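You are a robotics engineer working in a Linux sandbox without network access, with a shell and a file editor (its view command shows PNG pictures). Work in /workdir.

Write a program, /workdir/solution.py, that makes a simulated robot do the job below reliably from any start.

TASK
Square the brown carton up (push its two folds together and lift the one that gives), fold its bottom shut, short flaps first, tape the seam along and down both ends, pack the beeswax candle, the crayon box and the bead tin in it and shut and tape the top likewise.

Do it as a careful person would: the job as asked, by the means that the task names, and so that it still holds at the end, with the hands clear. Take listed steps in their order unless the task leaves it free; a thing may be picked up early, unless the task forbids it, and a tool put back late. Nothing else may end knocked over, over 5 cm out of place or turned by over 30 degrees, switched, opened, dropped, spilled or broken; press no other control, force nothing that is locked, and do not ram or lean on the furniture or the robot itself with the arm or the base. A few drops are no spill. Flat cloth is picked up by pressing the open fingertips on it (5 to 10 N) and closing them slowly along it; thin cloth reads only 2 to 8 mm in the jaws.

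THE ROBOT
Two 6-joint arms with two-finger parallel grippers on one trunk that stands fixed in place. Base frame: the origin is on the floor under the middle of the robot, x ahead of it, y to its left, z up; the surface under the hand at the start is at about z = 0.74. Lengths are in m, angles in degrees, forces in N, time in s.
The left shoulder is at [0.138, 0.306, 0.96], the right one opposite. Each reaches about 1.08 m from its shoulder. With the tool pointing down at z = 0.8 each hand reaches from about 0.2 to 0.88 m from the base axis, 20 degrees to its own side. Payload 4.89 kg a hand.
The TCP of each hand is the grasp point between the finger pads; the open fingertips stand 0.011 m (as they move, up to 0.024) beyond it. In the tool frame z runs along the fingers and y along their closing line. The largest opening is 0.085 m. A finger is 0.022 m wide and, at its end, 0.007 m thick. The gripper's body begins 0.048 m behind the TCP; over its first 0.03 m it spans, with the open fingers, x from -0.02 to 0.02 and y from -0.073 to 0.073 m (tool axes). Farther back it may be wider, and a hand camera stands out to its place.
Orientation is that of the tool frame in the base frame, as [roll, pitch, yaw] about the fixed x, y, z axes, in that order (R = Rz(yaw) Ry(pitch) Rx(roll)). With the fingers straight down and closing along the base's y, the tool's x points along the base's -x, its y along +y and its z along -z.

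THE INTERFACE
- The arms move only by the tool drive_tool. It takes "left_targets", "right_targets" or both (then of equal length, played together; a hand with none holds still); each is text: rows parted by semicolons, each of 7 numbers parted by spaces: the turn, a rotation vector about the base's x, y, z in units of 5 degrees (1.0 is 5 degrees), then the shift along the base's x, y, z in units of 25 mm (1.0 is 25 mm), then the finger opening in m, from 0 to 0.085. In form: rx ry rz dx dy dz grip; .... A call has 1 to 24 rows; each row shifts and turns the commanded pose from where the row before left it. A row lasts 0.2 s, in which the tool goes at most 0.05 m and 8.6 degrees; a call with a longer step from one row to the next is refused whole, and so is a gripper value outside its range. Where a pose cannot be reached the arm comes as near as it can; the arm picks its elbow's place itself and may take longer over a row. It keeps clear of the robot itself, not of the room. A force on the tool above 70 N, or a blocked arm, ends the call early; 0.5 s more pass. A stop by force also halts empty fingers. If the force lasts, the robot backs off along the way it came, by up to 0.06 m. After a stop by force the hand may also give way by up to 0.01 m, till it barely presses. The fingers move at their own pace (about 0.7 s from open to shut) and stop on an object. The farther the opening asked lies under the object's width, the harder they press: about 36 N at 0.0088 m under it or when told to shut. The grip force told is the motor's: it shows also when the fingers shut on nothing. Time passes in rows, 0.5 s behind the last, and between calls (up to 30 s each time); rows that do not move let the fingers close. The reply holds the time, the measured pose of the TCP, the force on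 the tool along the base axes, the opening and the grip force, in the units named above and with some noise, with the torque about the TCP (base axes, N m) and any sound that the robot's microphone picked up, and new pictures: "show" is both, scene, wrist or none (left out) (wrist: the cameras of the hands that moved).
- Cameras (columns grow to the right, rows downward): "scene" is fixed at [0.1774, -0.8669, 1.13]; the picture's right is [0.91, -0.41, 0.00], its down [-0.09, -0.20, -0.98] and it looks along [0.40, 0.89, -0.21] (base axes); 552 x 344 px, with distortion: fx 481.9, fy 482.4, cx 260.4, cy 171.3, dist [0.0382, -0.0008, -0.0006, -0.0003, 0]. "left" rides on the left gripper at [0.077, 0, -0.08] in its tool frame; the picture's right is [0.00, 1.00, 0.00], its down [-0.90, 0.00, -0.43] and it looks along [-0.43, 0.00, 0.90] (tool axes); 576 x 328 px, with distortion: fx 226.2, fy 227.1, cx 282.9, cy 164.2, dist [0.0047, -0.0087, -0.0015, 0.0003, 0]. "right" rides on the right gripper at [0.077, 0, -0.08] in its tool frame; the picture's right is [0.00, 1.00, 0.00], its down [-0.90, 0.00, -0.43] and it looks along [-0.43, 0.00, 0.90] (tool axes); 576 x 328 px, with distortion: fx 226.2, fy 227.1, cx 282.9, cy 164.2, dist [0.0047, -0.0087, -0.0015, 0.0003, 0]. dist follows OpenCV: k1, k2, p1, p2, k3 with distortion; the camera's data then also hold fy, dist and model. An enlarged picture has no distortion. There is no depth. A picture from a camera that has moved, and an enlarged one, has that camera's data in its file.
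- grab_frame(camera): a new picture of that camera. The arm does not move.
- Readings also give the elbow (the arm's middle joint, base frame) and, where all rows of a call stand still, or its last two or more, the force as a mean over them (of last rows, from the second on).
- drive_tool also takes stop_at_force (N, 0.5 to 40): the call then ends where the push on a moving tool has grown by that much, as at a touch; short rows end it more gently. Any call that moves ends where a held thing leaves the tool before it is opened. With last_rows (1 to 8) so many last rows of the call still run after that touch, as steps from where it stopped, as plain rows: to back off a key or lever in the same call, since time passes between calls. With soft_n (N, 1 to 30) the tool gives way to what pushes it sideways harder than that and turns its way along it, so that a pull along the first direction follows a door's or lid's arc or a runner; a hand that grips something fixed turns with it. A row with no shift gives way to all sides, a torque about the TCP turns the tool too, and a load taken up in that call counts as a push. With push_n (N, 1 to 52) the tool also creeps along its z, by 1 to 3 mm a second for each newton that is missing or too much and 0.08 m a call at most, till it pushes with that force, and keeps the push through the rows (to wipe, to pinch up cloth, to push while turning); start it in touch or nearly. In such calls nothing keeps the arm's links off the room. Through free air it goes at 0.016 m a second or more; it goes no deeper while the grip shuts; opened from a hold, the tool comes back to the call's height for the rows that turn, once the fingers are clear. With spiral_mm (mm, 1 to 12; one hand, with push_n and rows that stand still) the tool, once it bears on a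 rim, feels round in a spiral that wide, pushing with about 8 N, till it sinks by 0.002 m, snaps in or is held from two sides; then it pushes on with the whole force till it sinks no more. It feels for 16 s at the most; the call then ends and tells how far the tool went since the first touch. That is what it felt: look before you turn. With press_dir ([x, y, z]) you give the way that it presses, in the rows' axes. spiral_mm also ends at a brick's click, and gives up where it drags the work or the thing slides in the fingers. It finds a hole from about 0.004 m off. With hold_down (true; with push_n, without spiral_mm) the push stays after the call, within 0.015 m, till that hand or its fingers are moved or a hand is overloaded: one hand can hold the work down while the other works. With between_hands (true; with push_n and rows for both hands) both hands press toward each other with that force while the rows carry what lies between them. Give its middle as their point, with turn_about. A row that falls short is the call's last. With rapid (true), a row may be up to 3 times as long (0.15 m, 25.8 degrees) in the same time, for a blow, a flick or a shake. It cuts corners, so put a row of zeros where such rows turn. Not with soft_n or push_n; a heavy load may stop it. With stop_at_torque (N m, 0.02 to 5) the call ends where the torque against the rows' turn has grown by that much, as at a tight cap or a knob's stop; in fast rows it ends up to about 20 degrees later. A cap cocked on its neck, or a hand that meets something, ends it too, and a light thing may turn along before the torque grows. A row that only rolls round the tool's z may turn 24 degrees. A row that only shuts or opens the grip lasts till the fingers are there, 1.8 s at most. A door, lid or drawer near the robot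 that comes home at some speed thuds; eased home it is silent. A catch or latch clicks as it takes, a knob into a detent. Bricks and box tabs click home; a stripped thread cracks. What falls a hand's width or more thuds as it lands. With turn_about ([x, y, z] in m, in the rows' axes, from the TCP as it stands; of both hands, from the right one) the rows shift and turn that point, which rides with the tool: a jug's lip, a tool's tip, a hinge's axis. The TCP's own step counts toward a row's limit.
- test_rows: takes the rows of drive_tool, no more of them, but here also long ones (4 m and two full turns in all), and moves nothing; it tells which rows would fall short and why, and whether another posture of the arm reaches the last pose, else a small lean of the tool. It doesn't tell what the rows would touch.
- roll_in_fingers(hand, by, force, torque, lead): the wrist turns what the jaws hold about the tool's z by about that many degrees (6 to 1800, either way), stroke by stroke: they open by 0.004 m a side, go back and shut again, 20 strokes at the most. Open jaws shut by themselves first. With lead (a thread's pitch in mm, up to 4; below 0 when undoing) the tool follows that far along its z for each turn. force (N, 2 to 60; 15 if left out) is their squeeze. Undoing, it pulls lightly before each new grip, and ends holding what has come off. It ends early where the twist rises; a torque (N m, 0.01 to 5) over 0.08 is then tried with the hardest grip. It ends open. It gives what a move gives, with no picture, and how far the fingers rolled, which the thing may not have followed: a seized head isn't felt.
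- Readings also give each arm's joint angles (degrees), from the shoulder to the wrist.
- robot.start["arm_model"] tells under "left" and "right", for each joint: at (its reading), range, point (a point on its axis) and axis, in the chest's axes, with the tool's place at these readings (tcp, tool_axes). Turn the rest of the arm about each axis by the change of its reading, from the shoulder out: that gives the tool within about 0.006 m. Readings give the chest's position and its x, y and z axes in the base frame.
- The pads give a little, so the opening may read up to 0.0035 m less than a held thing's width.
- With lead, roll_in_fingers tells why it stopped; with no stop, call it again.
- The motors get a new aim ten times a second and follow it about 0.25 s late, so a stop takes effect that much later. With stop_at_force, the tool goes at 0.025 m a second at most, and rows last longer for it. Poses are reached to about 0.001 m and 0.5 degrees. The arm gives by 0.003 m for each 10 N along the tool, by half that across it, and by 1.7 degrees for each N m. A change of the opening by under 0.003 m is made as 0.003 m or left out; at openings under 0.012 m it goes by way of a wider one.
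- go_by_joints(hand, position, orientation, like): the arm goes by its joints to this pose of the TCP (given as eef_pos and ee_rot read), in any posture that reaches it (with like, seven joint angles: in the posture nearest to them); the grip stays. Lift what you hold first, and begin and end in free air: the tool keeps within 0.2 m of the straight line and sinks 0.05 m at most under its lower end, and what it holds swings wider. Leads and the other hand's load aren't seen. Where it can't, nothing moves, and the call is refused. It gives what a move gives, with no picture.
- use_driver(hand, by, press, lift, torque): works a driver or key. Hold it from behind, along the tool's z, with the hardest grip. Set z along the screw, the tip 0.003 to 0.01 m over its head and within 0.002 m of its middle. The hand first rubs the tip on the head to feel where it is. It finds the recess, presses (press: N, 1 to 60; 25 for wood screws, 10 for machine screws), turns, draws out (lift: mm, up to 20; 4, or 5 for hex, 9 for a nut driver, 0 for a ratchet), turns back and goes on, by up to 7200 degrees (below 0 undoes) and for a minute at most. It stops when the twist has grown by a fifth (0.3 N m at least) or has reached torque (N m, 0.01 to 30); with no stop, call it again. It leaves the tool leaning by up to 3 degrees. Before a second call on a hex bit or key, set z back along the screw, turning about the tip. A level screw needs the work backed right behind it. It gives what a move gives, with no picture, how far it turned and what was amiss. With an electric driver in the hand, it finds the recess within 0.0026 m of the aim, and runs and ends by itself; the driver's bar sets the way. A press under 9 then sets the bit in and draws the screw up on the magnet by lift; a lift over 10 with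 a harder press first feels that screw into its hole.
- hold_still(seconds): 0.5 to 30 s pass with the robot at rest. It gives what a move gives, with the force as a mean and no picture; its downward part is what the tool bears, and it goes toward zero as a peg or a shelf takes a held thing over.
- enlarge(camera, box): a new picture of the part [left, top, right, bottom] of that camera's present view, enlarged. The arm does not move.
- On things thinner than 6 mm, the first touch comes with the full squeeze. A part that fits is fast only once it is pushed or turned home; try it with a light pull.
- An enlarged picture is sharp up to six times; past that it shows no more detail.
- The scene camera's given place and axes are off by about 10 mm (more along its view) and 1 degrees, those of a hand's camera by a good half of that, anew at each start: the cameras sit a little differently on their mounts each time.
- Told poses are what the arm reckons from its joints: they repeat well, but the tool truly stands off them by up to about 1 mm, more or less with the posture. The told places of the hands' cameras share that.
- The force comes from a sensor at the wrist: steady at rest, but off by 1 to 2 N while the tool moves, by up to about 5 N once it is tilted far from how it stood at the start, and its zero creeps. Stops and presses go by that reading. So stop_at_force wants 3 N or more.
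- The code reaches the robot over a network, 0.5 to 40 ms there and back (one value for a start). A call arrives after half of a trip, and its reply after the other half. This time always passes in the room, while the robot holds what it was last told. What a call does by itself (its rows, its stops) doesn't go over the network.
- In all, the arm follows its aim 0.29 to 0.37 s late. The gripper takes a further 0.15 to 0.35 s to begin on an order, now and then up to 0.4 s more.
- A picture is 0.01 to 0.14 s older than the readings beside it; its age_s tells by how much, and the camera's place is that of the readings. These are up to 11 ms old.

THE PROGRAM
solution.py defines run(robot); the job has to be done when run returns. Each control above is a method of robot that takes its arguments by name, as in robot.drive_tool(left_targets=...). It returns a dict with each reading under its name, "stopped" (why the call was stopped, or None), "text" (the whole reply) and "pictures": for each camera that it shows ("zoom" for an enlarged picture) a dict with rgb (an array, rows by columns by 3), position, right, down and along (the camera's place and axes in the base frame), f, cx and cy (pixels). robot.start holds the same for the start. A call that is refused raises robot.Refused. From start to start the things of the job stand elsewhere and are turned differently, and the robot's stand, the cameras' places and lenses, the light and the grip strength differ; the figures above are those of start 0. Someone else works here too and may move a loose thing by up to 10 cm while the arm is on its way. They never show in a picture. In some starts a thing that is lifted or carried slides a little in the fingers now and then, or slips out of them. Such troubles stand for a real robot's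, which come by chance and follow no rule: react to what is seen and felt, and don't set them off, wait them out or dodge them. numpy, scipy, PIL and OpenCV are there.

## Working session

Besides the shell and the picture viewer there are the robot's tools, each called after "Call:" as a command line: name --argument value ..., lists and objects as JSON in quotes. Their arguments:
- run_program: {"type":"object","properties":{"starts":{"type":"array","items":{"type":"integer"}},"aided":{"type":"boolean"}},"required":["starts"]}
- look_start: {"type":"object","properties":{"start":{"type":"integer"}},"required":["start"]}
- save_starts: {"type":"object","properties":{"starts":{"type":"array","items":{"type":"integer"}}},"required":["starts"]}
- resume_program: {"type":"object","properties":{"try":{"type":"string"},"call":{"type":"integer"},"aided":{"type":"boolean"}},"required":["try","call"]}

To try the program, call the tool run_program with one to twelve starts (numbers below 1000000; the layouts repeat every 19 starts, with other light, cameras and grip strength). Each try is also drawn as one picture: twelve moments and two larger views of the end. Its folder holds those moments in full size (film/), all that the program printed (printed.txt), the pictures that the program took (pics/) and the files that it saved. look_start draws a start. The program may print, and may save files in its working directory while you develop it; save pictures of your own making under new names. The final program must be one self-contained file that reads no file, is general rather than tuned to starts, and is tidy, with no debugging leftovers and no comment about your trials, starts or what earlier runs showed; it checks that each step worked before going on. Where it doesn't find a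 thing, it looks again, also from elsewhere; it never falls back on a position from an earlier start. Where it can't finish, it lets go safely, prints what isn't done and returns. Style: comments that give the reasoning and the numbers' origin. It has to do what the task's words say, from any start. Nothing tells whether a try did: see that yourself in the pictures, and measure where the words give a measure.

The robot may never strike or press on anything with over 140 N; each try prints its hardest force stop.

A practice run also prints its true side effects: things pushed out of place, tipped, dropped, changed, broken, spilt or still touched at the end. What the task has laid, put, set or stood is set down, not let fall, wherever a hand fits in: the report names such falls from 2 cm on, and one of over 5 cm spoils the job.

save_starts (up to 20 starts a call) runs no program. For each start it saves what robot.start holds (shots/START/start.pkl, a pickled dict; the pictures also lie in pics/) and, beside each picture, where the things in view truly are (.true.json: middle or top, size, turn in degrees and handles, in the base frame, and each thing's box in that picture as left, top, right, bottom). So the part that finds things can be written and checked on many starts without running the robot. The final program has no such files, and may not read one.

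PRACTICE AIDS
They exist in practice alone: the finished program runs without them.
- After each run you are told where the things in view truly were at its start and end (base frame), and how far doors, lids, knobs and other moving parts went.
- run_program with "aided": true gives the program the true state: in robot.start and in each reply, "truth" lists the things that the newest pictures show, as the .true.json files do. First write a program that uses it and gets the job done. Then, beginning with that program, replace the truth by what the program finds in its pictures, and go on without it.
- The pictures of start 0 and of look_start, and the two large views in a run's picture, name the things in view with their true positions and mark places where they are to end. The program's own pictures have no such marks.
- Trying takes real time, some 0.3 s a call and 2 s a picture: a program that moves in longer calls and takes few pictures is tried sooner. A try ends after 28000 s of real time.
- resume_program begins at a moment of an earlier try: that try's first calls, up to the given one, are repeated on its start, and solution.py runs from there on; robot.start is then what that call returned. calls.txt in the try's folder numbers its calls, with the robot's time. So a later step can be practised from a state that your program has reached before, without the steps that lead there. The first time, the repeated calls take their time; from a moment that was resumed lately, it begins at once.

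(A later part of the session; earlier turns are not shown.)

```bash
cd /workdir && ls && wc -l src/* && cat mk.sh && cat dev/hook.py && cat /tmp/t21.py
```

```text
__pycache__
dev
gam.py
lg.sh
m.png
m2.png
m_right.png
m_scene.png
mk.sh
mont.py
pics
res.sh
runs
shots
solution.py
src
start0
summ.py
   89 src/a_geom.py
  185 src/b_arm.py
  247 src/c_vision.py
  121 src/d_things.py
  100 src/e_look.py
  101 src/f_room.py
  136 src/g_poses.py
  117 src/h_strokes.py
  599 src/i_job.py
 1695 total
#!/bin/bash
cd /workdir; cat src/*.py "$@" > solution.py; python -m py_compile solution.py

# ---- development hooks
import pickle,time,traceback,zlib,base64,os
np.set_printoptions(precision=4,suppress=True,linewidth=250)
LOG=open('log.txt','w')
def say(*a): print(*a,file=LOG,flush=True)
STATE=None; FIRST=0
class Spy:
    def __init__(s,robot): s.r=robot; s.start=robot.start; s.Refused=robot.Refused; s.pics=[]; s.truth={}; s.n=FIRST; s.t=0; s.new={}; s.note(robot.start,'start')
    def note(s,r,name):
        t=r.get('truth')
        if t:
            if isinstance(t,dict): t=t.get('things',t)
            for k in t: s.truth[k['name']]=k; s.new[k['name']]=k
        for c,p in r.get('pictures',{}).items():
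            s.pics.append(dict(p,cam=c,n=s.n,tag=name,truth={k['name']:k for k in t or []},reading={k:v for k,v in r.items() if 'eef' in k or 'ee_rot' in k}))
        s.t=r.get('time_s',s.t)
        for l in r['text'].split('\n'):
            if l.startswith('heard') or 'out of reach' in l: say('   ',s.n,l[:200])
        if r.get('stopped'): say('   ',s.n,r['stopped'][:100])
    def __getattr__(s,name):
        def f(**kw):
            r=getattr(s.r,name)(**kw); s.n+=1; s.note(r,name); return r
        return f
    def state(s,job):
        d={k:v for k,v in job.__dict__.items() if k not in('arms','eyes','room','seen','views')}; d['places']={t.name:p for t,p in job.places.items()}; d['lies']={t.name:LIES[t].index(l) for t,l in job.lies.items()}; d['packed']=[t.name for t in job.packed]
        return dict(job=d,room=job.room.__dict__ if job.room else None,loads={h:(t.name,p) for h,(t,p) in job.arms.loads.items()},cams={h:(c.error,c.gains) for h,c in job.eyes.cameras.items()},aim=job.arms.aim)
    def dump(s,job): pickle.dump(dict(s.state(job),pics=s.pics,truth=s.truth),open('survey.pkl','wb'))
def carton_truth(T):
    o=''
    for k,v in sorted(T.items()):
        if 'now' in v and 'carton' in k: o+=f"{k[13:].replace(' flap','').replace(' bottom','B').replace(' top','T').replace(' wall','W')}={v['now']:.0f} "
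    c=T.get('brown carton')
    if c: o+=f"c={c['centre']} yaw={c['yaw']} tilt={c.get('tilt')}"
    return o
def fmt(x):
    if isinstance(x,dict): return {k:fmt(v) for k,v in x.items()}
    if isinstance(x,(list,tuple)): return [fmt(v) for v in x]
    if isinstance(x,np.ndarray): return np.round(x.astype(float),4).tolist()
    return round(float(x),4) if isinstance(x,(float,np.floating)) else x
def log(*a):
    say(f'[{SPY.n} t={SPY.t:.0f}]',*map(fmt,a))
    if SPY.new and a[0] in('carton','flat'): say('      true:',carton_truth(SPY.new)); SPY.new={}
    if a[0].startswith('STEP'):
        st=SPY.state(JOB)
        if st['room']: st['room']={k:v for k,v in st['room'].items()}
        open(f'state_{SPY.n}.pkz','wb').write(zlib.compress(pickle.dumps(st)))
def tr(tag='',cams='scene'):
    SPY.new={}
    for c in cams.split(): SPY.grab_frame(camera=c)
    say(f'   [{SPY.n}] {tag} true:',carton_truth(SPY.new))
def rep(tag=''):
    a=JOB.arms; o=f'[{SPY.n} t={SPY.t:.0f}] {tag}'
    f=lambda a,n=1:','.join('%.*f'%(n,x) for x in a)
    for h in HANDS:
        p,R=a.pose(h); o+=f' |{h[0]} p={f(p,4)} e={f((p-a.aim[h][0])*1000)} a={apart(a.pose(h),a.aim[h])[1]:.1f} F={f(a.force(h))} w={a.width(h)*1000:.1f}'
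    say(o)
def restore(st):
    job=Job.__new__(Job); job.arms=Arms(SPY); job.eyes=Eyes.__new__(Eyes); job.eyes.robot,job.eyes.arms,job.eyes.cameras=SPY,job.arms,{}
    for h,(e,g) in st['cams'].items():
        c=job.eyes.cameras[h]=Camera.__new__(Camera); c.error,c.gains,c.features,c.pairs=e,g,[],[]
    job.room=Room.__new__(Room); job.room.__dict__.update(st['room']); job.__dict__.update(dict(gun_home=None,state=None,shape=None,packed=[],lies={}),**st['job']); N={t.name:t for t in LIES}; job.lies={t:LIES[t][job.lies.get(t.name,0)] for t in LIES}; job.packed=[N[n] for n in job.packed]; job.arms.loads={h:(N[n],p) for h,(n,p) in st.get('loads',{}).items()}; job.places={t:job.places[t.name] for t in (FLAT,GUN,*GOODS)}
    for h in HANDS: job.arms.aim[h]=st['aim'][h] if 'aim' in st and apart(st['aim'][h],job.arms.pose(h))[0]<0.008 else (*job.arms.pose(h),min(0.085,round(job.arms.width(h),3)))
    return job
def run(robot):
    global SPY,JOB
    SPY=Spy(robot); JOB=restore(pickle.loads(zlib.decompress(base64.b64decode(STATE)))) if STATE else Job(SPY)
    try: main(JOB)
    except Exception: say('\n'.join(l for l in traceback.format_exc().split('\n') if 'File' in l or not l.startswith(' '))[-700:]); print(traceback.format_exc()[-200:])
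    finally: SPY.dump(JOB)
def gun_in_hand():
    t=SPY.new.get('blue tape gun')
    if not t: return ''
    p,R=JOB.arms.pose('right'); T=HOLD@R.T; c=T@(np.array(t['centre'])-p)+GRIP; h=T@(np.array(t['handles'][0])-p)+GRIP
    return 'gun c=%s handle=%s roller_z=%.1f'%(np.round(c*1000,1),np.round(h*1000,1),1000*(c[2]+(c[2]-h[2])*1.5))
def probe(tag,hand=None):
    tr(tag,hand or 'scene'); t=SPY.new.get('blue tape gun',{}); say('      ',gun_in_hand(),t.get('centre'),t.get('yaw'),t.get('tilt')); rep()
BEGIN=None; END=None
def main(job):
    steps=job.steps(); names=[n[0] for n in steps]
    for step in steps[names.index(BEGIN) if BEGIN else 0:]:
        if step[0]==END: break
        if job.room: log('STEP',step[0])
        job.do(*step)
    job.park(*HANDS); log('DONE'); print('DONE')
import sys; sys.path.insert(0,'/workdir/dev')
from sites import *
from multiprocessing import Pool
def f(L):
    o=[]; S.log=lambda *a:o.append(' '.join(map(str,map(fmt,a))))
    j=job(L); j.site=j.carton=j.choose_site(); j.state='bottom folded'
    ev=[max(j.room.ease(j.site,**{h:[over_end(r+0.0045,s,l)]})[0] for h in HANDS for l in (0,15)) for r in RIM.values() for s in (-1,1)]
    j.room.mark_gun(None); e=j.gun_ease(j.places[GUN],at_gun(35),at_gun(41))[0]
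    if e<0.3:
        o.append(str([j.gun_ease(j.places[GUN],at_gun(l))[0].round(1) for l in (20,10,0)])); j.place_for_gun(at_gun(10),at_gun(41))
    t=time.time(); j.place_for_gun(tipping(GUN_FLIPPED,180)[1])
    return L,np.round(ev,1),round(e,1),fmt(j.places[GUN]),o,round(time.time()-t,1)
for r in Pool(4).map(f,sorted(RO)): print(*r)
```

```bash
cd /workdir && cat src/a_geom.py src/b_arm.py src/c_vision.py
```

```text
import contextlib
import itertools
import re
from functools import partial

import cv2
import numpy as np
from scipy.optimize import least_squares
from scipy.spatial.transform import Rotation

X, Y, Z = np.eye(3)
TABLE = 0.74            # height of the work surface, from the robot's description
HANDS = ('left', 'right')
OTHER = {'left': 'right', 'right': 'left'}


class Failed(Exception):
    """A step that could not be finished."""


class OutOfReach(Failed):
    """A hand that has fallen short of its goal."""


def unit(v):
    v = np.asarray(v, float)
    return v / np.linalg.norm(v)


def cos(deg):
    return np.cos(np.radians(deg))


def sin(deg):
    return np.sin(np.radians(deg))


def wrap(deg):
    return (deg + 180) % 360 - 180


def heading(v):
    return np.degrees(np.arctan2(v[1], v[0]))


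def level(deg):
    """The level unit vector with this heading."""
    return np.array([cos(deg), sin(deg), 0.0])


def turn(axis, deg):
    return Rotation.from_rotvec(unit(axis) * np.radians(deg)).as_matrix()


def ramp(x, low, high):
    return np.clip((x - low) / (high - low), 0, 1)


def tool(z, x):
    """Tool orientation with the fingers along z and the camera's side towards x."""
    z = unit(z)
    x = unit(x - z * (x @ z))
    return np.column_stack([x, np.cross(z, x), z])


def leaning(towards, deg):
    """Fingers down, their tips swung by deg to a level direction; the camera is on the other side."""
    return tool(sin(deg) * towards - cos(deg) * Z, -towards)


def placed(pose, points):
    """Points of a thing that stands at pose = (x, y, heading), in the base frame."""
    c, s = cos(pose[2]), sin(pose[2])
    return np.asarray(points) @ np.array([[c, s, 0], [-s, c, 0], [0, 0, 1]]) + [pose[0], pose[1], TABLE]


def all_placed(poses, points):
    """The same for many poses at once."""
    turns = Rotation.from_euler('z', poses[:, 2:], degrees=True).as_matrix()
    return np.einsum('fij,nj->fni', turns, points) + (poses * [1, 1, 0] + TABLE * Z)[:, None]


def box(xs, ys, zs):
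    return np.array(list(itertools.product(xs, ys, zs)), float)


def drum(x, y, radius, zs):
    return np.array([[x + radius * cos(a), y + radius * sin(a), z] for a in range(0, 360, 10) for z in zs])


# ---------------------------------------------------------------- the arms
# Link lengths, offsets and joint ranges are those of robot.start['arm_model'].

SIDE = {'left': 1, 'right': -1}
BASE = {hand: np.array([0.06, 0.42 * side, 0.96]) for hand, side in SIDE.items()}


def tip(opening):
    """How far the fingertips stand beyond the TCP; they swing forward as they shut."""
    return np.interp(opening, (0, 0.03, 0.05, 0.07, 0.085), (0.024, 0.0235, 0.021, 0.016, 0.011))


def posture(hand, p, R):
    """The arm at a tool pose, or at a stack of them.

    Returns how many degrees it keeps from its joints' ends, from full stretch and from a straight
    wrist (below 0: out of reach), the last joint's angle, and ten points along the arm from the wrist back.
    """
    def dot(a, b):
        return (a * b).sum(axis=-1)

    def flat_unit(angle):
        return np.stack([np.cos(angle), np.sin(angle), 0 * angle], axis=-1)

    side, x, z = -SIDE[hand], R[..., 0], R[..., 2]
    wrist = p - 0.242 * z
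    w = wrist - BASE[hand]
    radius = np.hypot(w[..., 0], w[..., 1])
    pan = np.arctan2(w[..., 1], w[..., 0]) - side * np.arcsin(0.134 / np.maximum(radius, 0.134))
    out, across = flat_unit(pan), flat_unit(pan + np.pi / 2)
    link = np.cross(z, across) + 1e-9
    link /= np.linalg.norm(link, axis=-1, keepdims=True)
    r, h = dot(w - 0.1 * link, out), (w - 0.1 * link)[..., 2]
    bend = (r * r + h * h - 0.425 ** 2 - 0.392 ** 2) / (2 * 0.425 * 0.392)
    elbow = np.arccos(np.clip(bend, -1, 1))
    shoulder = np.arctan2(r, h) - np.arctan2(0.392 * np.sin(elbow), 0.425 + 0.392 * np.cos(elbow))
    pitch = (np.degrees(shoulder + elbow - np.arctan2(-link[..., 2], dot(link, out))) + 76) % 360 - 76
    swing = np.degrees(np.arccos(np.clip(side * dot(z, across), -1, 1)))
    roll = np.degrees(np.arctan2(dot(np.cross(x, link), z), -dot(link, x)))
    elbow = np.degrees(elbow) - 100 * np.maximum(bend - 1, 0)
    spare = np.min([elbow - 10, 2 * (158 - elbow), 400 * (radius - 0.17), pitch + 60, 267 - pitch,
                    swing - 5, 175 - swing, 172 - np.abs(roll)], axis=0)
    offset, upper = side * 0.134 * across, 0.425 * (np.sin(shoulder)[..., None] * out + np.cos(shoulder)[..., None] * Z)
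    forearm_end = wrist - 0.1 * link - offset
    balls = [wrist, wrist - 0.1 * link] + [forearm_end + (BASE[hand] + upper - forearm_end) * k for k in (0, 0.3, 0.6)]
    balls += [BASE[hand] + offset + upper * k for k in (1, 0.66, 0.33, 0)] + [BASE[hand] + 0 * upper]
    return spare, roll, np.stack(balls, axis=-2)


def slack(hand, p, R):
    return posture(hand, p, R)[0]


def between(a, b, share):
    rotation = Rotation.from_matrix(b[1] @ a[1].T).as_rotvec()
    return a[0] + (b[0] - a[0]) * share, Rotation.from_rotvec(rotation * share).as_matrix() @ a[1]


def apart(a, b):
    """Distance and angle between two poses."""
    return np.linalg.norm(b[0] - a[0]), np.degrees(Rotation.from_matrix(b[1] @ a[1].T).magnitude())


def even_way(hand, a, b):
    """Rows on the straight way from a to b along which the last joint turns evenly, not through its end."""
    first, last = (posture(hand, *pose[:2])[1] for pose in (a, b))
    axis = np.cross(a[1][:, 2], b[1][:, 2])
    swing = np.degrees(np.arctan2(np.linalg.norm(axis), a[1][:, 2] @ b[1][:, 2]))
    way = [a]
    for share in np.arange(1, 13) / 12:
        p, R = a[0] + (b[0] - a[0]) * share, turn(axis + 1e-12, swing * share) @ a[1]
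        way.append((p, R @ turn(Z, first + (last - first) * share - posture(hand, p, R)[1])))
    steps = np.cumsum([0] + [max(d / 0.045, angle / 8, 1e-6) for d, angle in map(apart, way, way[1:])])
    marks = np.interp(np.linspace(0, steps[-1], int(steps[-1] * 1.05) + 2)[1:-1], steps, range(13))
    return [(*between(way[int(m)], way[int(m) + 1], m % 1), b[2]) for m in marks] + [b]


class Arms:
    """Moves the hands through goals (position, orientation, opening) given in the base frame."""

    def __init__(self, robot):
        self.robot, self.reading = robot, robot.start
        self.aim = {hand: (*self.pose(hand), 0.085) for hand in HANDS}
        self.loads = {}         # for a hand that carries something: that thing, and the pose that puts it back
        self.rips = 0           # how often tape has been heard to come off the roll

    def pose(self, hand):
        return (np.array(self.reading[hand + '_eef_pos']),
                Rotation.from_euler('xyz', self.reading[hand + '_ee_rot'], degrees=True).as_matrix())

    def force(self, hand):
        return np.array(self.reading[hand + '_ft_force'])

    def width(self, hand):
        return self.reading[hand + '_gripper_width']

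    def holds(self, hand):
        return self.width(hand) > self.aim[hand][2] + 0.002

    def take_pose(self, hand):
        self.aim[hand] = (*self.pose(hand), self.aim[hand][2])

    def move(self, speed=0.045, spin=8.0, rest=0, **named):
        """Take the named hands through their goals in step, at most speed (m) and spin (degrees) a row.

        Other named arguments go to drive_tool. Returns True if the move ended at a touch. The robot also
        stops when a hand leaves a thing that it merely pressed; then the move is taken up again.
        """
        goals = {hand: named.pop(hand) for hand in HANDS if hand in named}
        goals = {hand: g if isinstance(g, list) else [g] for hand, g in goals.items()}
        count = max(map(len, goals.values()))
        left = [{hand: g[min(k, len(g) - 1)] for hand, g in goals.items()} for k in range(count)]
        left += left[-1:] * rest
        while left:
            rows, now = [], {hand: self.aim[hand] for hand in goals}
            for k, goal in enumerate(left):
                steps = max(max(d / speed, angle / spin) for d, angle in (apart(now[h], goal[h]) for h in goals))
                steps = max(1, int(np.ceil(steps - 1e-6)))
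                rows += [(k + (i == steps), {h: (*between(now[h], goal[h], i / steps), goal[h][2]) for h in goals})
                         for i in range(1, steps + 1)]
                now = goal
            rows = rows[:24]
            stopped = self.drive([row for _, row in rows], named)
            if stopped and self.loads:
                self.reading = self.robot.hold_still(seconds=0.5)       # empty fingers shut meanwhile
            for hand, (thing, _) in self.loads.items():
                if not self.holds(hand):
                    raise Failed(f'the {thing.name} has slipped out of the fingers')
            if not stopped:
                left = left[rows[-1][0]:]
            elif 'as much as was asked' in stopped:
                return True
            elif 'left the tool' not in stopped:
                raise Failed(stopped)
            else:
                row = re.search(r'row (\d+)', stopped)
                left = left[min(rows[int(row[1]) - 1 if row else -1][0], len(left) - 1):]

    def drive(self, rows, options):
        texts = {}
        for hand in rows[0]:
            lines = []
            for row in rows:
                (p0, R0, _), (p, R, opening) = self.aim[hand], row[hand]
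                step = np.r_[np.degrees(Rotation.from_matrix(R @ R0.T).as_rotvec()) / 5, (p - p0) / 0.025, opening]
                lines.append(' '.join(f'{v:.5f}' for v in step))
                self.aim[hand] = row[hand]
            texts[hand + '_targets'] = '; '.join(lines)
        self.reading = self.robot.drive_tool(**texts, **options)
        self.rips += len(re.findall(r'\brip\b', self.reading['text']))
        if self.reading['stopped']:         # a stop sets both hands' aims to where they are
            for hand in HANDS:
                self.take_pose(hand)
            return self.reading['stopped']
        short = [hand for hand in rows[0] if hand + ' hand out of reach' in self.reading['text'] and self.off_aim(hand)]
        for hand in short:
            self.take_pose(hand)
        if short:
            raise OutOfReach(f'the {short[0]} hand does not reach its goal')

    def off_aim(self, hand):
        distance, angle = apart(self.pose(hand), self.aim[hand])
        return distance > 0.004 or angle > 1.5

    def travel(self, **goals):
        """Take the hands through free air, where they may have to turn far.

        An arm that gives way to the other one falls short, and goes on from there.
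        """
        for attempts_left in (2, 1, 0):
            try:
                return self.move(**{hand: even_way(hand, self.aim[hand], goals[hand]) for hand in goals})
            except OutOfReach:
                if not attempts_left:
                    raise

    def set_opening(self, hand, opening):
        self.move(**{hand: (*self.aim[hand][:2], opening)}, rest=1)

    def rise(self, hand, height, speed=0.03):
        """Go straight up to this height over the table, or as far up as the arm reaches."""
        p, R, opening = self.aim[hand]
        by = max(np.linspace(max(TABLE + height - p[2], 0), 0, 12), key=lambda h: min(slack(hand, p + h * Z, R), 4))
        self.move(speed, **{hand: (p + by * Z, R, opening)})

# ---------------------------------------------------------------- pictures

class Camera:
    """A hand camera: its white balance, and where it truly sits on its mount.

    The told place is off by several mm. Features that pictures from different poses share must
    lie on rays that meet, and that fixes the six numbers of the error.
    """
    SPREAD = np.array([0.006, 0.006, 0.012, 0.012, 0.012, 0.012])   # expected error, m and rad

    def __init__(self, picture):
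        self.error = np.zeros(6)
        self.features, self.pairs = [], []
        # The table fills much of the first picture; its red and blue are 0.82 and 0.87 of its green.
        rgb = cv2.GaussianBlur(picture['rgb'].astype(np.float32), (0, 0), 1) + 8
        red, green, blue = rgb.transpose(2, 0, 1)
        table = (green > 1.1 * red) & (green > blue) & (green > 60)
        self.gains = np.ones(3, np.float32)
        if table.mean() > 0.03:
            self.gains[::2] = 0.82 / np.median((red / green)[table]), 0.87 / np.median((blue / green)[table])

    def calibrate(self, view):
        grey = view.rgb.mean(axis=2)
        grey = np.uint8(np.clip(grey * 140 / np.median(grey), 0, 255))
        sift = cv2.SIFT_create(2500, contrastThreshold=0.015, enable_precise_upscale=True)
        points, marks = sift.detectAndCompute(grey, np.uint8(view.free))
        if len(points) < 10:
            return
        rays = np.array([[*p.pt, 1] for p in points]) @ np.linalg.inv(view.lens).T
        rays /= np.linalg.norm(rays, axis=1, keepdims=True)
        marks = np.sqrt(marks / marks.sum(axis=1, keepdims=True))
        for other, other_rays, other_marks in self.features:
            same = [(a.queryIdx, a.trainIdx) for a, b in cv2.BFMatcher().knnMatch(marks, other_marks, k=2)
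                    if a.distance < 0.8 * b.distance]
            if same and np.linalg.norm(view.told[0] - other.told[0]) > 0.04:
                i, j = np.array(same).T
                self.pairs.append((view, rays[i], other, other_rays[j]))
        self.features.append((view, rays, marks))
        if not self.pairs:
            return
        for gate in (12, 5, 2, 1.2):                                 # pixels
            good = np.abs(self.misses(self.error)) < gate
            self.error = least_squares(
                lambda e: np.r_[self.misses(e)[good] / 0.3, e / self.SPREAD],    # 0.3 px of noise
                self.error, loss='cauchy', f_scale=gate, x_scale=self.SPREAD).x

    def misses(self, error):
        """By how many pixels the two rays to each shared feature pass each other."""
        out = []
        for a, rays_a, b, rays_b in self.pairs:
            (pa, axes_a), (pb, axes_b) = a.pose(error), b.pose(error)
            ra, rb, base = rays_a @ axes_a.T, rays_b @ axes_b.T, pb - pa
            scale = np.sqrt((np.cross(base, ra) ** 2 + np.cross(base, rb) ** 2).sum(axis=1))
            out.append(np.cross(ra, rb) @ base / scale * a.lens[0, 0])
        return np.concatenate(out)


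class View:
    """One picture, freed of distortion and colour cast, with its colours sorted into classes."""

    def __init__(self, picture, camera):
        self.camera = camera
        self.told = np.array(picture['position']), np.column_stack([picture[k] for k in ('right', 'down', 'along')])
        self.lens = np.array([[picture['f'], 0, picture['cx']],
                              [0, picture.get('fy', picture['f']), picture['cy']], [0, 0, 1]])
        rgb = picture['rgb'].astype(np.float32)
        free = np.ones(rgb.shape[:2], np.float32)
        if picture.get('dist') is not None:
            rgb, free = (cv2.undistort(m, self.lens, np.array(picture['dist'], float)) for m in (rgb, free))
        self.rgb = rgb * camera.gains
        # The camera's own fingers come into the picture from below, no farther than 6 degrees
        # under its axis; there, whatever is near to black is taken for them.
        soft = cv2.GaussianBlur(self.rgb, (0, 0), 0.8)
        self.light = np.percentile(soft[..., 1], 75)
        below = np.arange(len(rgb))[:, None] > picture['cy'] + 0.09 * picture['f']
        grey = np.ptp(soft, axis=2) < 0.15 * self.light
        own = below & grey & (soft.max(axis=2) < 0.42 * self.light)
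        own = cv2.morphologyEx(np.uint8(own), cv2.MORPH_OPEN, np.ones((5, 5), np.uint8))
        self.free = (cv2.dilate(own, np.ones((17, 17), np.uint8)) == 0) & (free > 0.99)
        # Classes by the logarithms of red and blue over green, which shade leaves nearly as they are.
        r, g, b = np.log(soft + 8).transpose(2, 0, 1)
        u, v, bright = r - g, b - g, soft[..., 1] / self.light
        self.colour = {
            'green': ramp(-u, 0.05, 0.14) * ramp(-v, -0.03, 0.05),
            'tan': ramp(u, 0.05, 0.15) * ramp(-v, 0.1, 0.2) * ramp(-u, -0.7, -0.55),
            'blue': ramp(v - u, 0.2, 0.35) * ramp(-u, 0.04, 0.1) * ramp(v, 0.05, 0.15),
            'purple': ramp(v, 0.1, 0.2) * ramp(u, 0.03, 0.1) * ramp(v - u, -0.03, 0.03),
            'red': ramp(u, 0.55, 0.75) * ramp(0.6 * u - np.abs(v), 0, 0.1),
            'yellow': ramp(-v - 1.6 * u, 0.05, 0.3) * ramp(u, 0.03, 0.1) * ramp(bright, 0.45, 0.7),
            'white': ramp(-np.hypot(u, v), -0.16, -0.1) * ramp(bright, 0.6, 0.8),
        }

    def pose(self, error=None):
        error = self.camera.error if error is None else error
        place, axes = self.told
        return place + axes @ error[:3], axes @ Rotation.from_rotvec(error[3:]).as_matrix()

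    def project(self, points):
        place, axes = self.pose()
        seen = (np.asarray(points) - place) @ axes @ self.lens.T
        return seen[..., :2] / np.maximum(seen[..., 2:], 0.005)

    def read(self, layer, pixels):
        """A layer's values at these pixels (rows by columns by 2), zero outside the picture."""
        pixels = np.clip(pixels, -9, 9999).astype(np.float32)
        return cv2.remap(layer.astype(np.float32), pixels, None, cv2.INTER_LINEAR)


STEP = 0.005    # cell size of the plans in which things are sought


def plan(views, height, middle, half, colours):
    """The colours that the views show on a level plane: 1 there, -1 not there, 0 unseen."""
    offsets = np.arange(-half, half + STEP / 2, STEP)
    x, y = np.meshgrid(middle[0] + offsets, middle[1] + offsets)
    cells = np.dstack([x, y, np.full_like(x, TABLE + height)])
    total, layers = 1e-3, dict.fromkeys(colours, 0)
    for view in views:
        pixels = view.project(cells)
        weight = view.read(view.free, pixels) * (0.4 / np.linalg.norm(cells - view.pose()[0], axis=2)) ** 4
        total = total + weight
        for name in layers:
            layers[name] = layers[name] + weight * (2 * view.read(view.colour[name], pixels) - 1)
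    return cells, {name: np.float32(layer / total) for name, layer in layers.items()}


def search(views, thing, middle, radius, headings):
    """The pose at which the plan looks most like the thing's patches of colour, and how well (0 to 1)."""
    cells, layers = plan(views, thing.top, middle, radius + thing.reach, {p[0] for p in thing.patches})
    n = int(thing.reach / STEP)
    x, y = np.meshgrid(*[np.arange(-n, n + 1) * STEP] * 2)
    within = np.linalg.norm(cells[..., :2] - middle[:2], axis=2) <= radius
    best = -np.inf, None
    for angle in headings:
        u, v = cos(angle) * x + sin(angle) * y, cos(angle) * y - sin(angle) * x
        score = 0
        for colour, weight, shape in thing.patches:
            mask = np.float32(shape(u, v))
            score = score + weight * cv2.filter2D(layers[colour], -1, mask / mask.sum())
        score = np.where(within, score, -1)
        at = np.unravel_index(score.argmax(), score.shape)
        if score[at] > best[0]:
            best = score[at], np.array([*cells[at][:2], angle])
    return best[1], best[0]


def outline(view, solids):
    """Points on the outline that convex solids make in a view, as (corner, corner, share, solid)."""
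    corners = [view.project(s) for s in solids]
    hulls = [cv2.convexHull(np.float32(c), returnPoints=False)[:, 0] for c in corners]
    first = np.cumsum([0] + [len(s) for s in solids])
    rows = []
    for k, hull in enumerate(hulls):
        for a, b in zip(hull, np.roll(hull, -1)):
            n = int(np.clip(np.linalg.norm(corners[k][a] - corners[k][b]) / 4, 1, 100))
            rows += [(first[k] + a, first[k] + b, (i + 0.5) / n, k) for i in range(n)]
    a, b, share, solid = np.array(rows).T
    a, b, solid, share = a.astype(int), b.astype(int), solid.astype(int), share[:, None]
    points = np.concatenate(solids)
    pixels, along = view.project(points[a] * (1 - share) + points[b] * share), np.concatenate(corners)
    along = along[b] - along[a]
    outward = along[:, ::-1] * [1, -1] / np.maximum(np.linalg.norm(along, axis=1, keepdims=True), 1e-9)
    covered = np.zeros(view.free.shape, np.uint8)
    for c, hull in zip(corners, hulls):
        cv2.fillConvexPoly(covered, np.int32(np.clip(c[hull], -1e5, 1e5) * 16), 1, shift=4)
    keep = view.read(covered, (pixels + 2.5 * outward)[None])[0] < 0.5
    for side in (-3, 3):
        keep &= view.read(view.free, (pixels + side * outward)[None])[0] > 0.99
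    return a[keep], b[keep], share[keep], solid[keep], pixels[keep], outward[keep]


def sweep(views, model, numbers, radius):
    """The numbers with that place and heading at which a model's outline best parts tan from other colours."""
    solids, middle = [s for s, _ in model(numbers)], np.array([*numbers[:2], 0])
    offsets = np.arange(-radius, radius + 0.005, 0.01)
    moves = box(offsets, offsets, range(-30, 31, 6))
    turns = Rotation.from_euler('z', moves[:, 2:], degrees=True).as_matrix()
    points, score = np.concatenate(solids) - middle, -np.linalg.norm(moves * [1, 1, 0.002], axis=1)
    for view in views:
        a, b, share, _, _, outward = (column[::3] for column in outline(view, solids))
        if len(a):
            edge = points[a] * (1 - share) + points[b] * share
            pixels = view.project(np.einsum('fij,nj->fni', turns, edge) + (middle + moves * [1, 1, 0])[:, None])
            inside, outside = (view.read(view.colour['tan'], pixels + side * outward) for side in (-6, 6))
            score = score + ((inside - outside) * view.read(view.free, pixels + 6 * outward)).sum(axis=1)
    return np.r_[numbers[:3] + moves[score.argmax()], numbers[3:]]


def fit(views, model, start, spread, reaches=(10, 6, 3, 2)):
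    """Move a model till its outline lies on the edges in the views.

    model(numbers) gives convex solids, each with the mix of red, green and blue that is higher
    inside it than around it. spread tells how far each number may well be off at the start.
    Returns the numbers and the share of the outline that is confirmed.
    """
    numbers, spread = np.array(start, float), np.array(spread, float)
    mixes = [tuple(mix) for _, mix in model(numbers)]
    layers = [{mix: cv2.GaussianBlur(v.rgb @ np.float32(mix), (0, 0), 0.8) / v.light for mix in set(mixes)}
              for v in views]
    for reach in reaches:
        solids, edges = [s for s, _ in model(numbers)], []
        steps = np.arange(-reach - 1, reach + 1.01, 0.25)
        for view, layer in zip(views, layers):
            a, b, share, solid, pixels, outward = outline(view, solids)
            if not len(a):
                continue
            across = pixels[:, None] + steps[:, None] * outward[:, None]
            values = {mix: view.read(layer[mix], across) for mix in layer}
            values = np.array([values[mixes[k]][i] for i, k in enumerate(solid)])
            fall = (values[:, :-8] - values[:, 8:]) * (view.read(view.free, across)[:, 4:-4] > 0.99)
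            peak = (fall * np.exp(-0.5 * (steps[4:-4] / reach) ** 2)).argmax(axis=1)
            near = np.abs(np.arange(fall.shape[1]) - peak[:, None]) <= 6
            strength = fall[np.arange(len(peak)), peak]
            mass = np.maximum(fall - 0.7 * strength[:, None], 0) * near + 1e-9
            offset = (mass * steps[4:-4]).sum(axis=1) / mass.sum(axis=1)
            edges.append((view, a, b, share, pixels + offset[:, None] * outward, outward, ramp(strength, 0.03, 0.1)))
        if not edges:
            return numbers, 0.0

        def gaps(trial):
            points = np.concatenate([s for s, _ in model(trial)])
            return np.concatenate([((view.project(points[a] * (1 - share) + points[b] * share) - found)
                                    * outward).sum(axis=1) for view, a, b, share, found, outward, _ in edges])

        weight = np.concatenate([e[-1] for e in edges])
        for _ in range(4):
            gap = gaps(numbers)
            slopes = np.column_stack([(gaps(numbers + 0.01 * d) - gap) / 0.01 for d in np.diag(spread)])
            trust = weight / (1 + (gap / (0.3 * reach)) ** 2)
            normal = slopes.T @ (trust[:, None] * slopes) + np.eye(len(spread))
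            numbers -= spread * np.linalg.solve(normal, slopes.T @ (trust * gap) + (numbers - start) / spread)
    return numbers, np.mean(weight * (np.abs(gaps(numbers)) < 1.5))


def tape_contrast(view, frame, point, normal):
    """How far the colour at a point of the seam differs from the card's on both sides; 0 if it is hidden.

    The tape is 0.048 wide. It shows as a deeper orange or as a gleam, so any difference counts.
    """
    points = placed(frame, point + np.outer((-0.014, -0.008, 0.008, 0.014, -0.042, -0.034, 0.034, 0.042), Y))
    pixels = view.project(points)[None]
    if view.read(view.free, pixels).min() < 0.99 or unit(view.pose()[0] - points[0]) @ turn(Z, frame[2]) @ normal < 0.3:
        return 0.0
    colours = np.log(view.read(cv2.GaussianBlur(view.rgb, (0, 0), 1), pixels)[0] + 8)
    return np.linalg.norm(colours[:4].mean(axis=0) - colours[4:].mean(axis=0))
```

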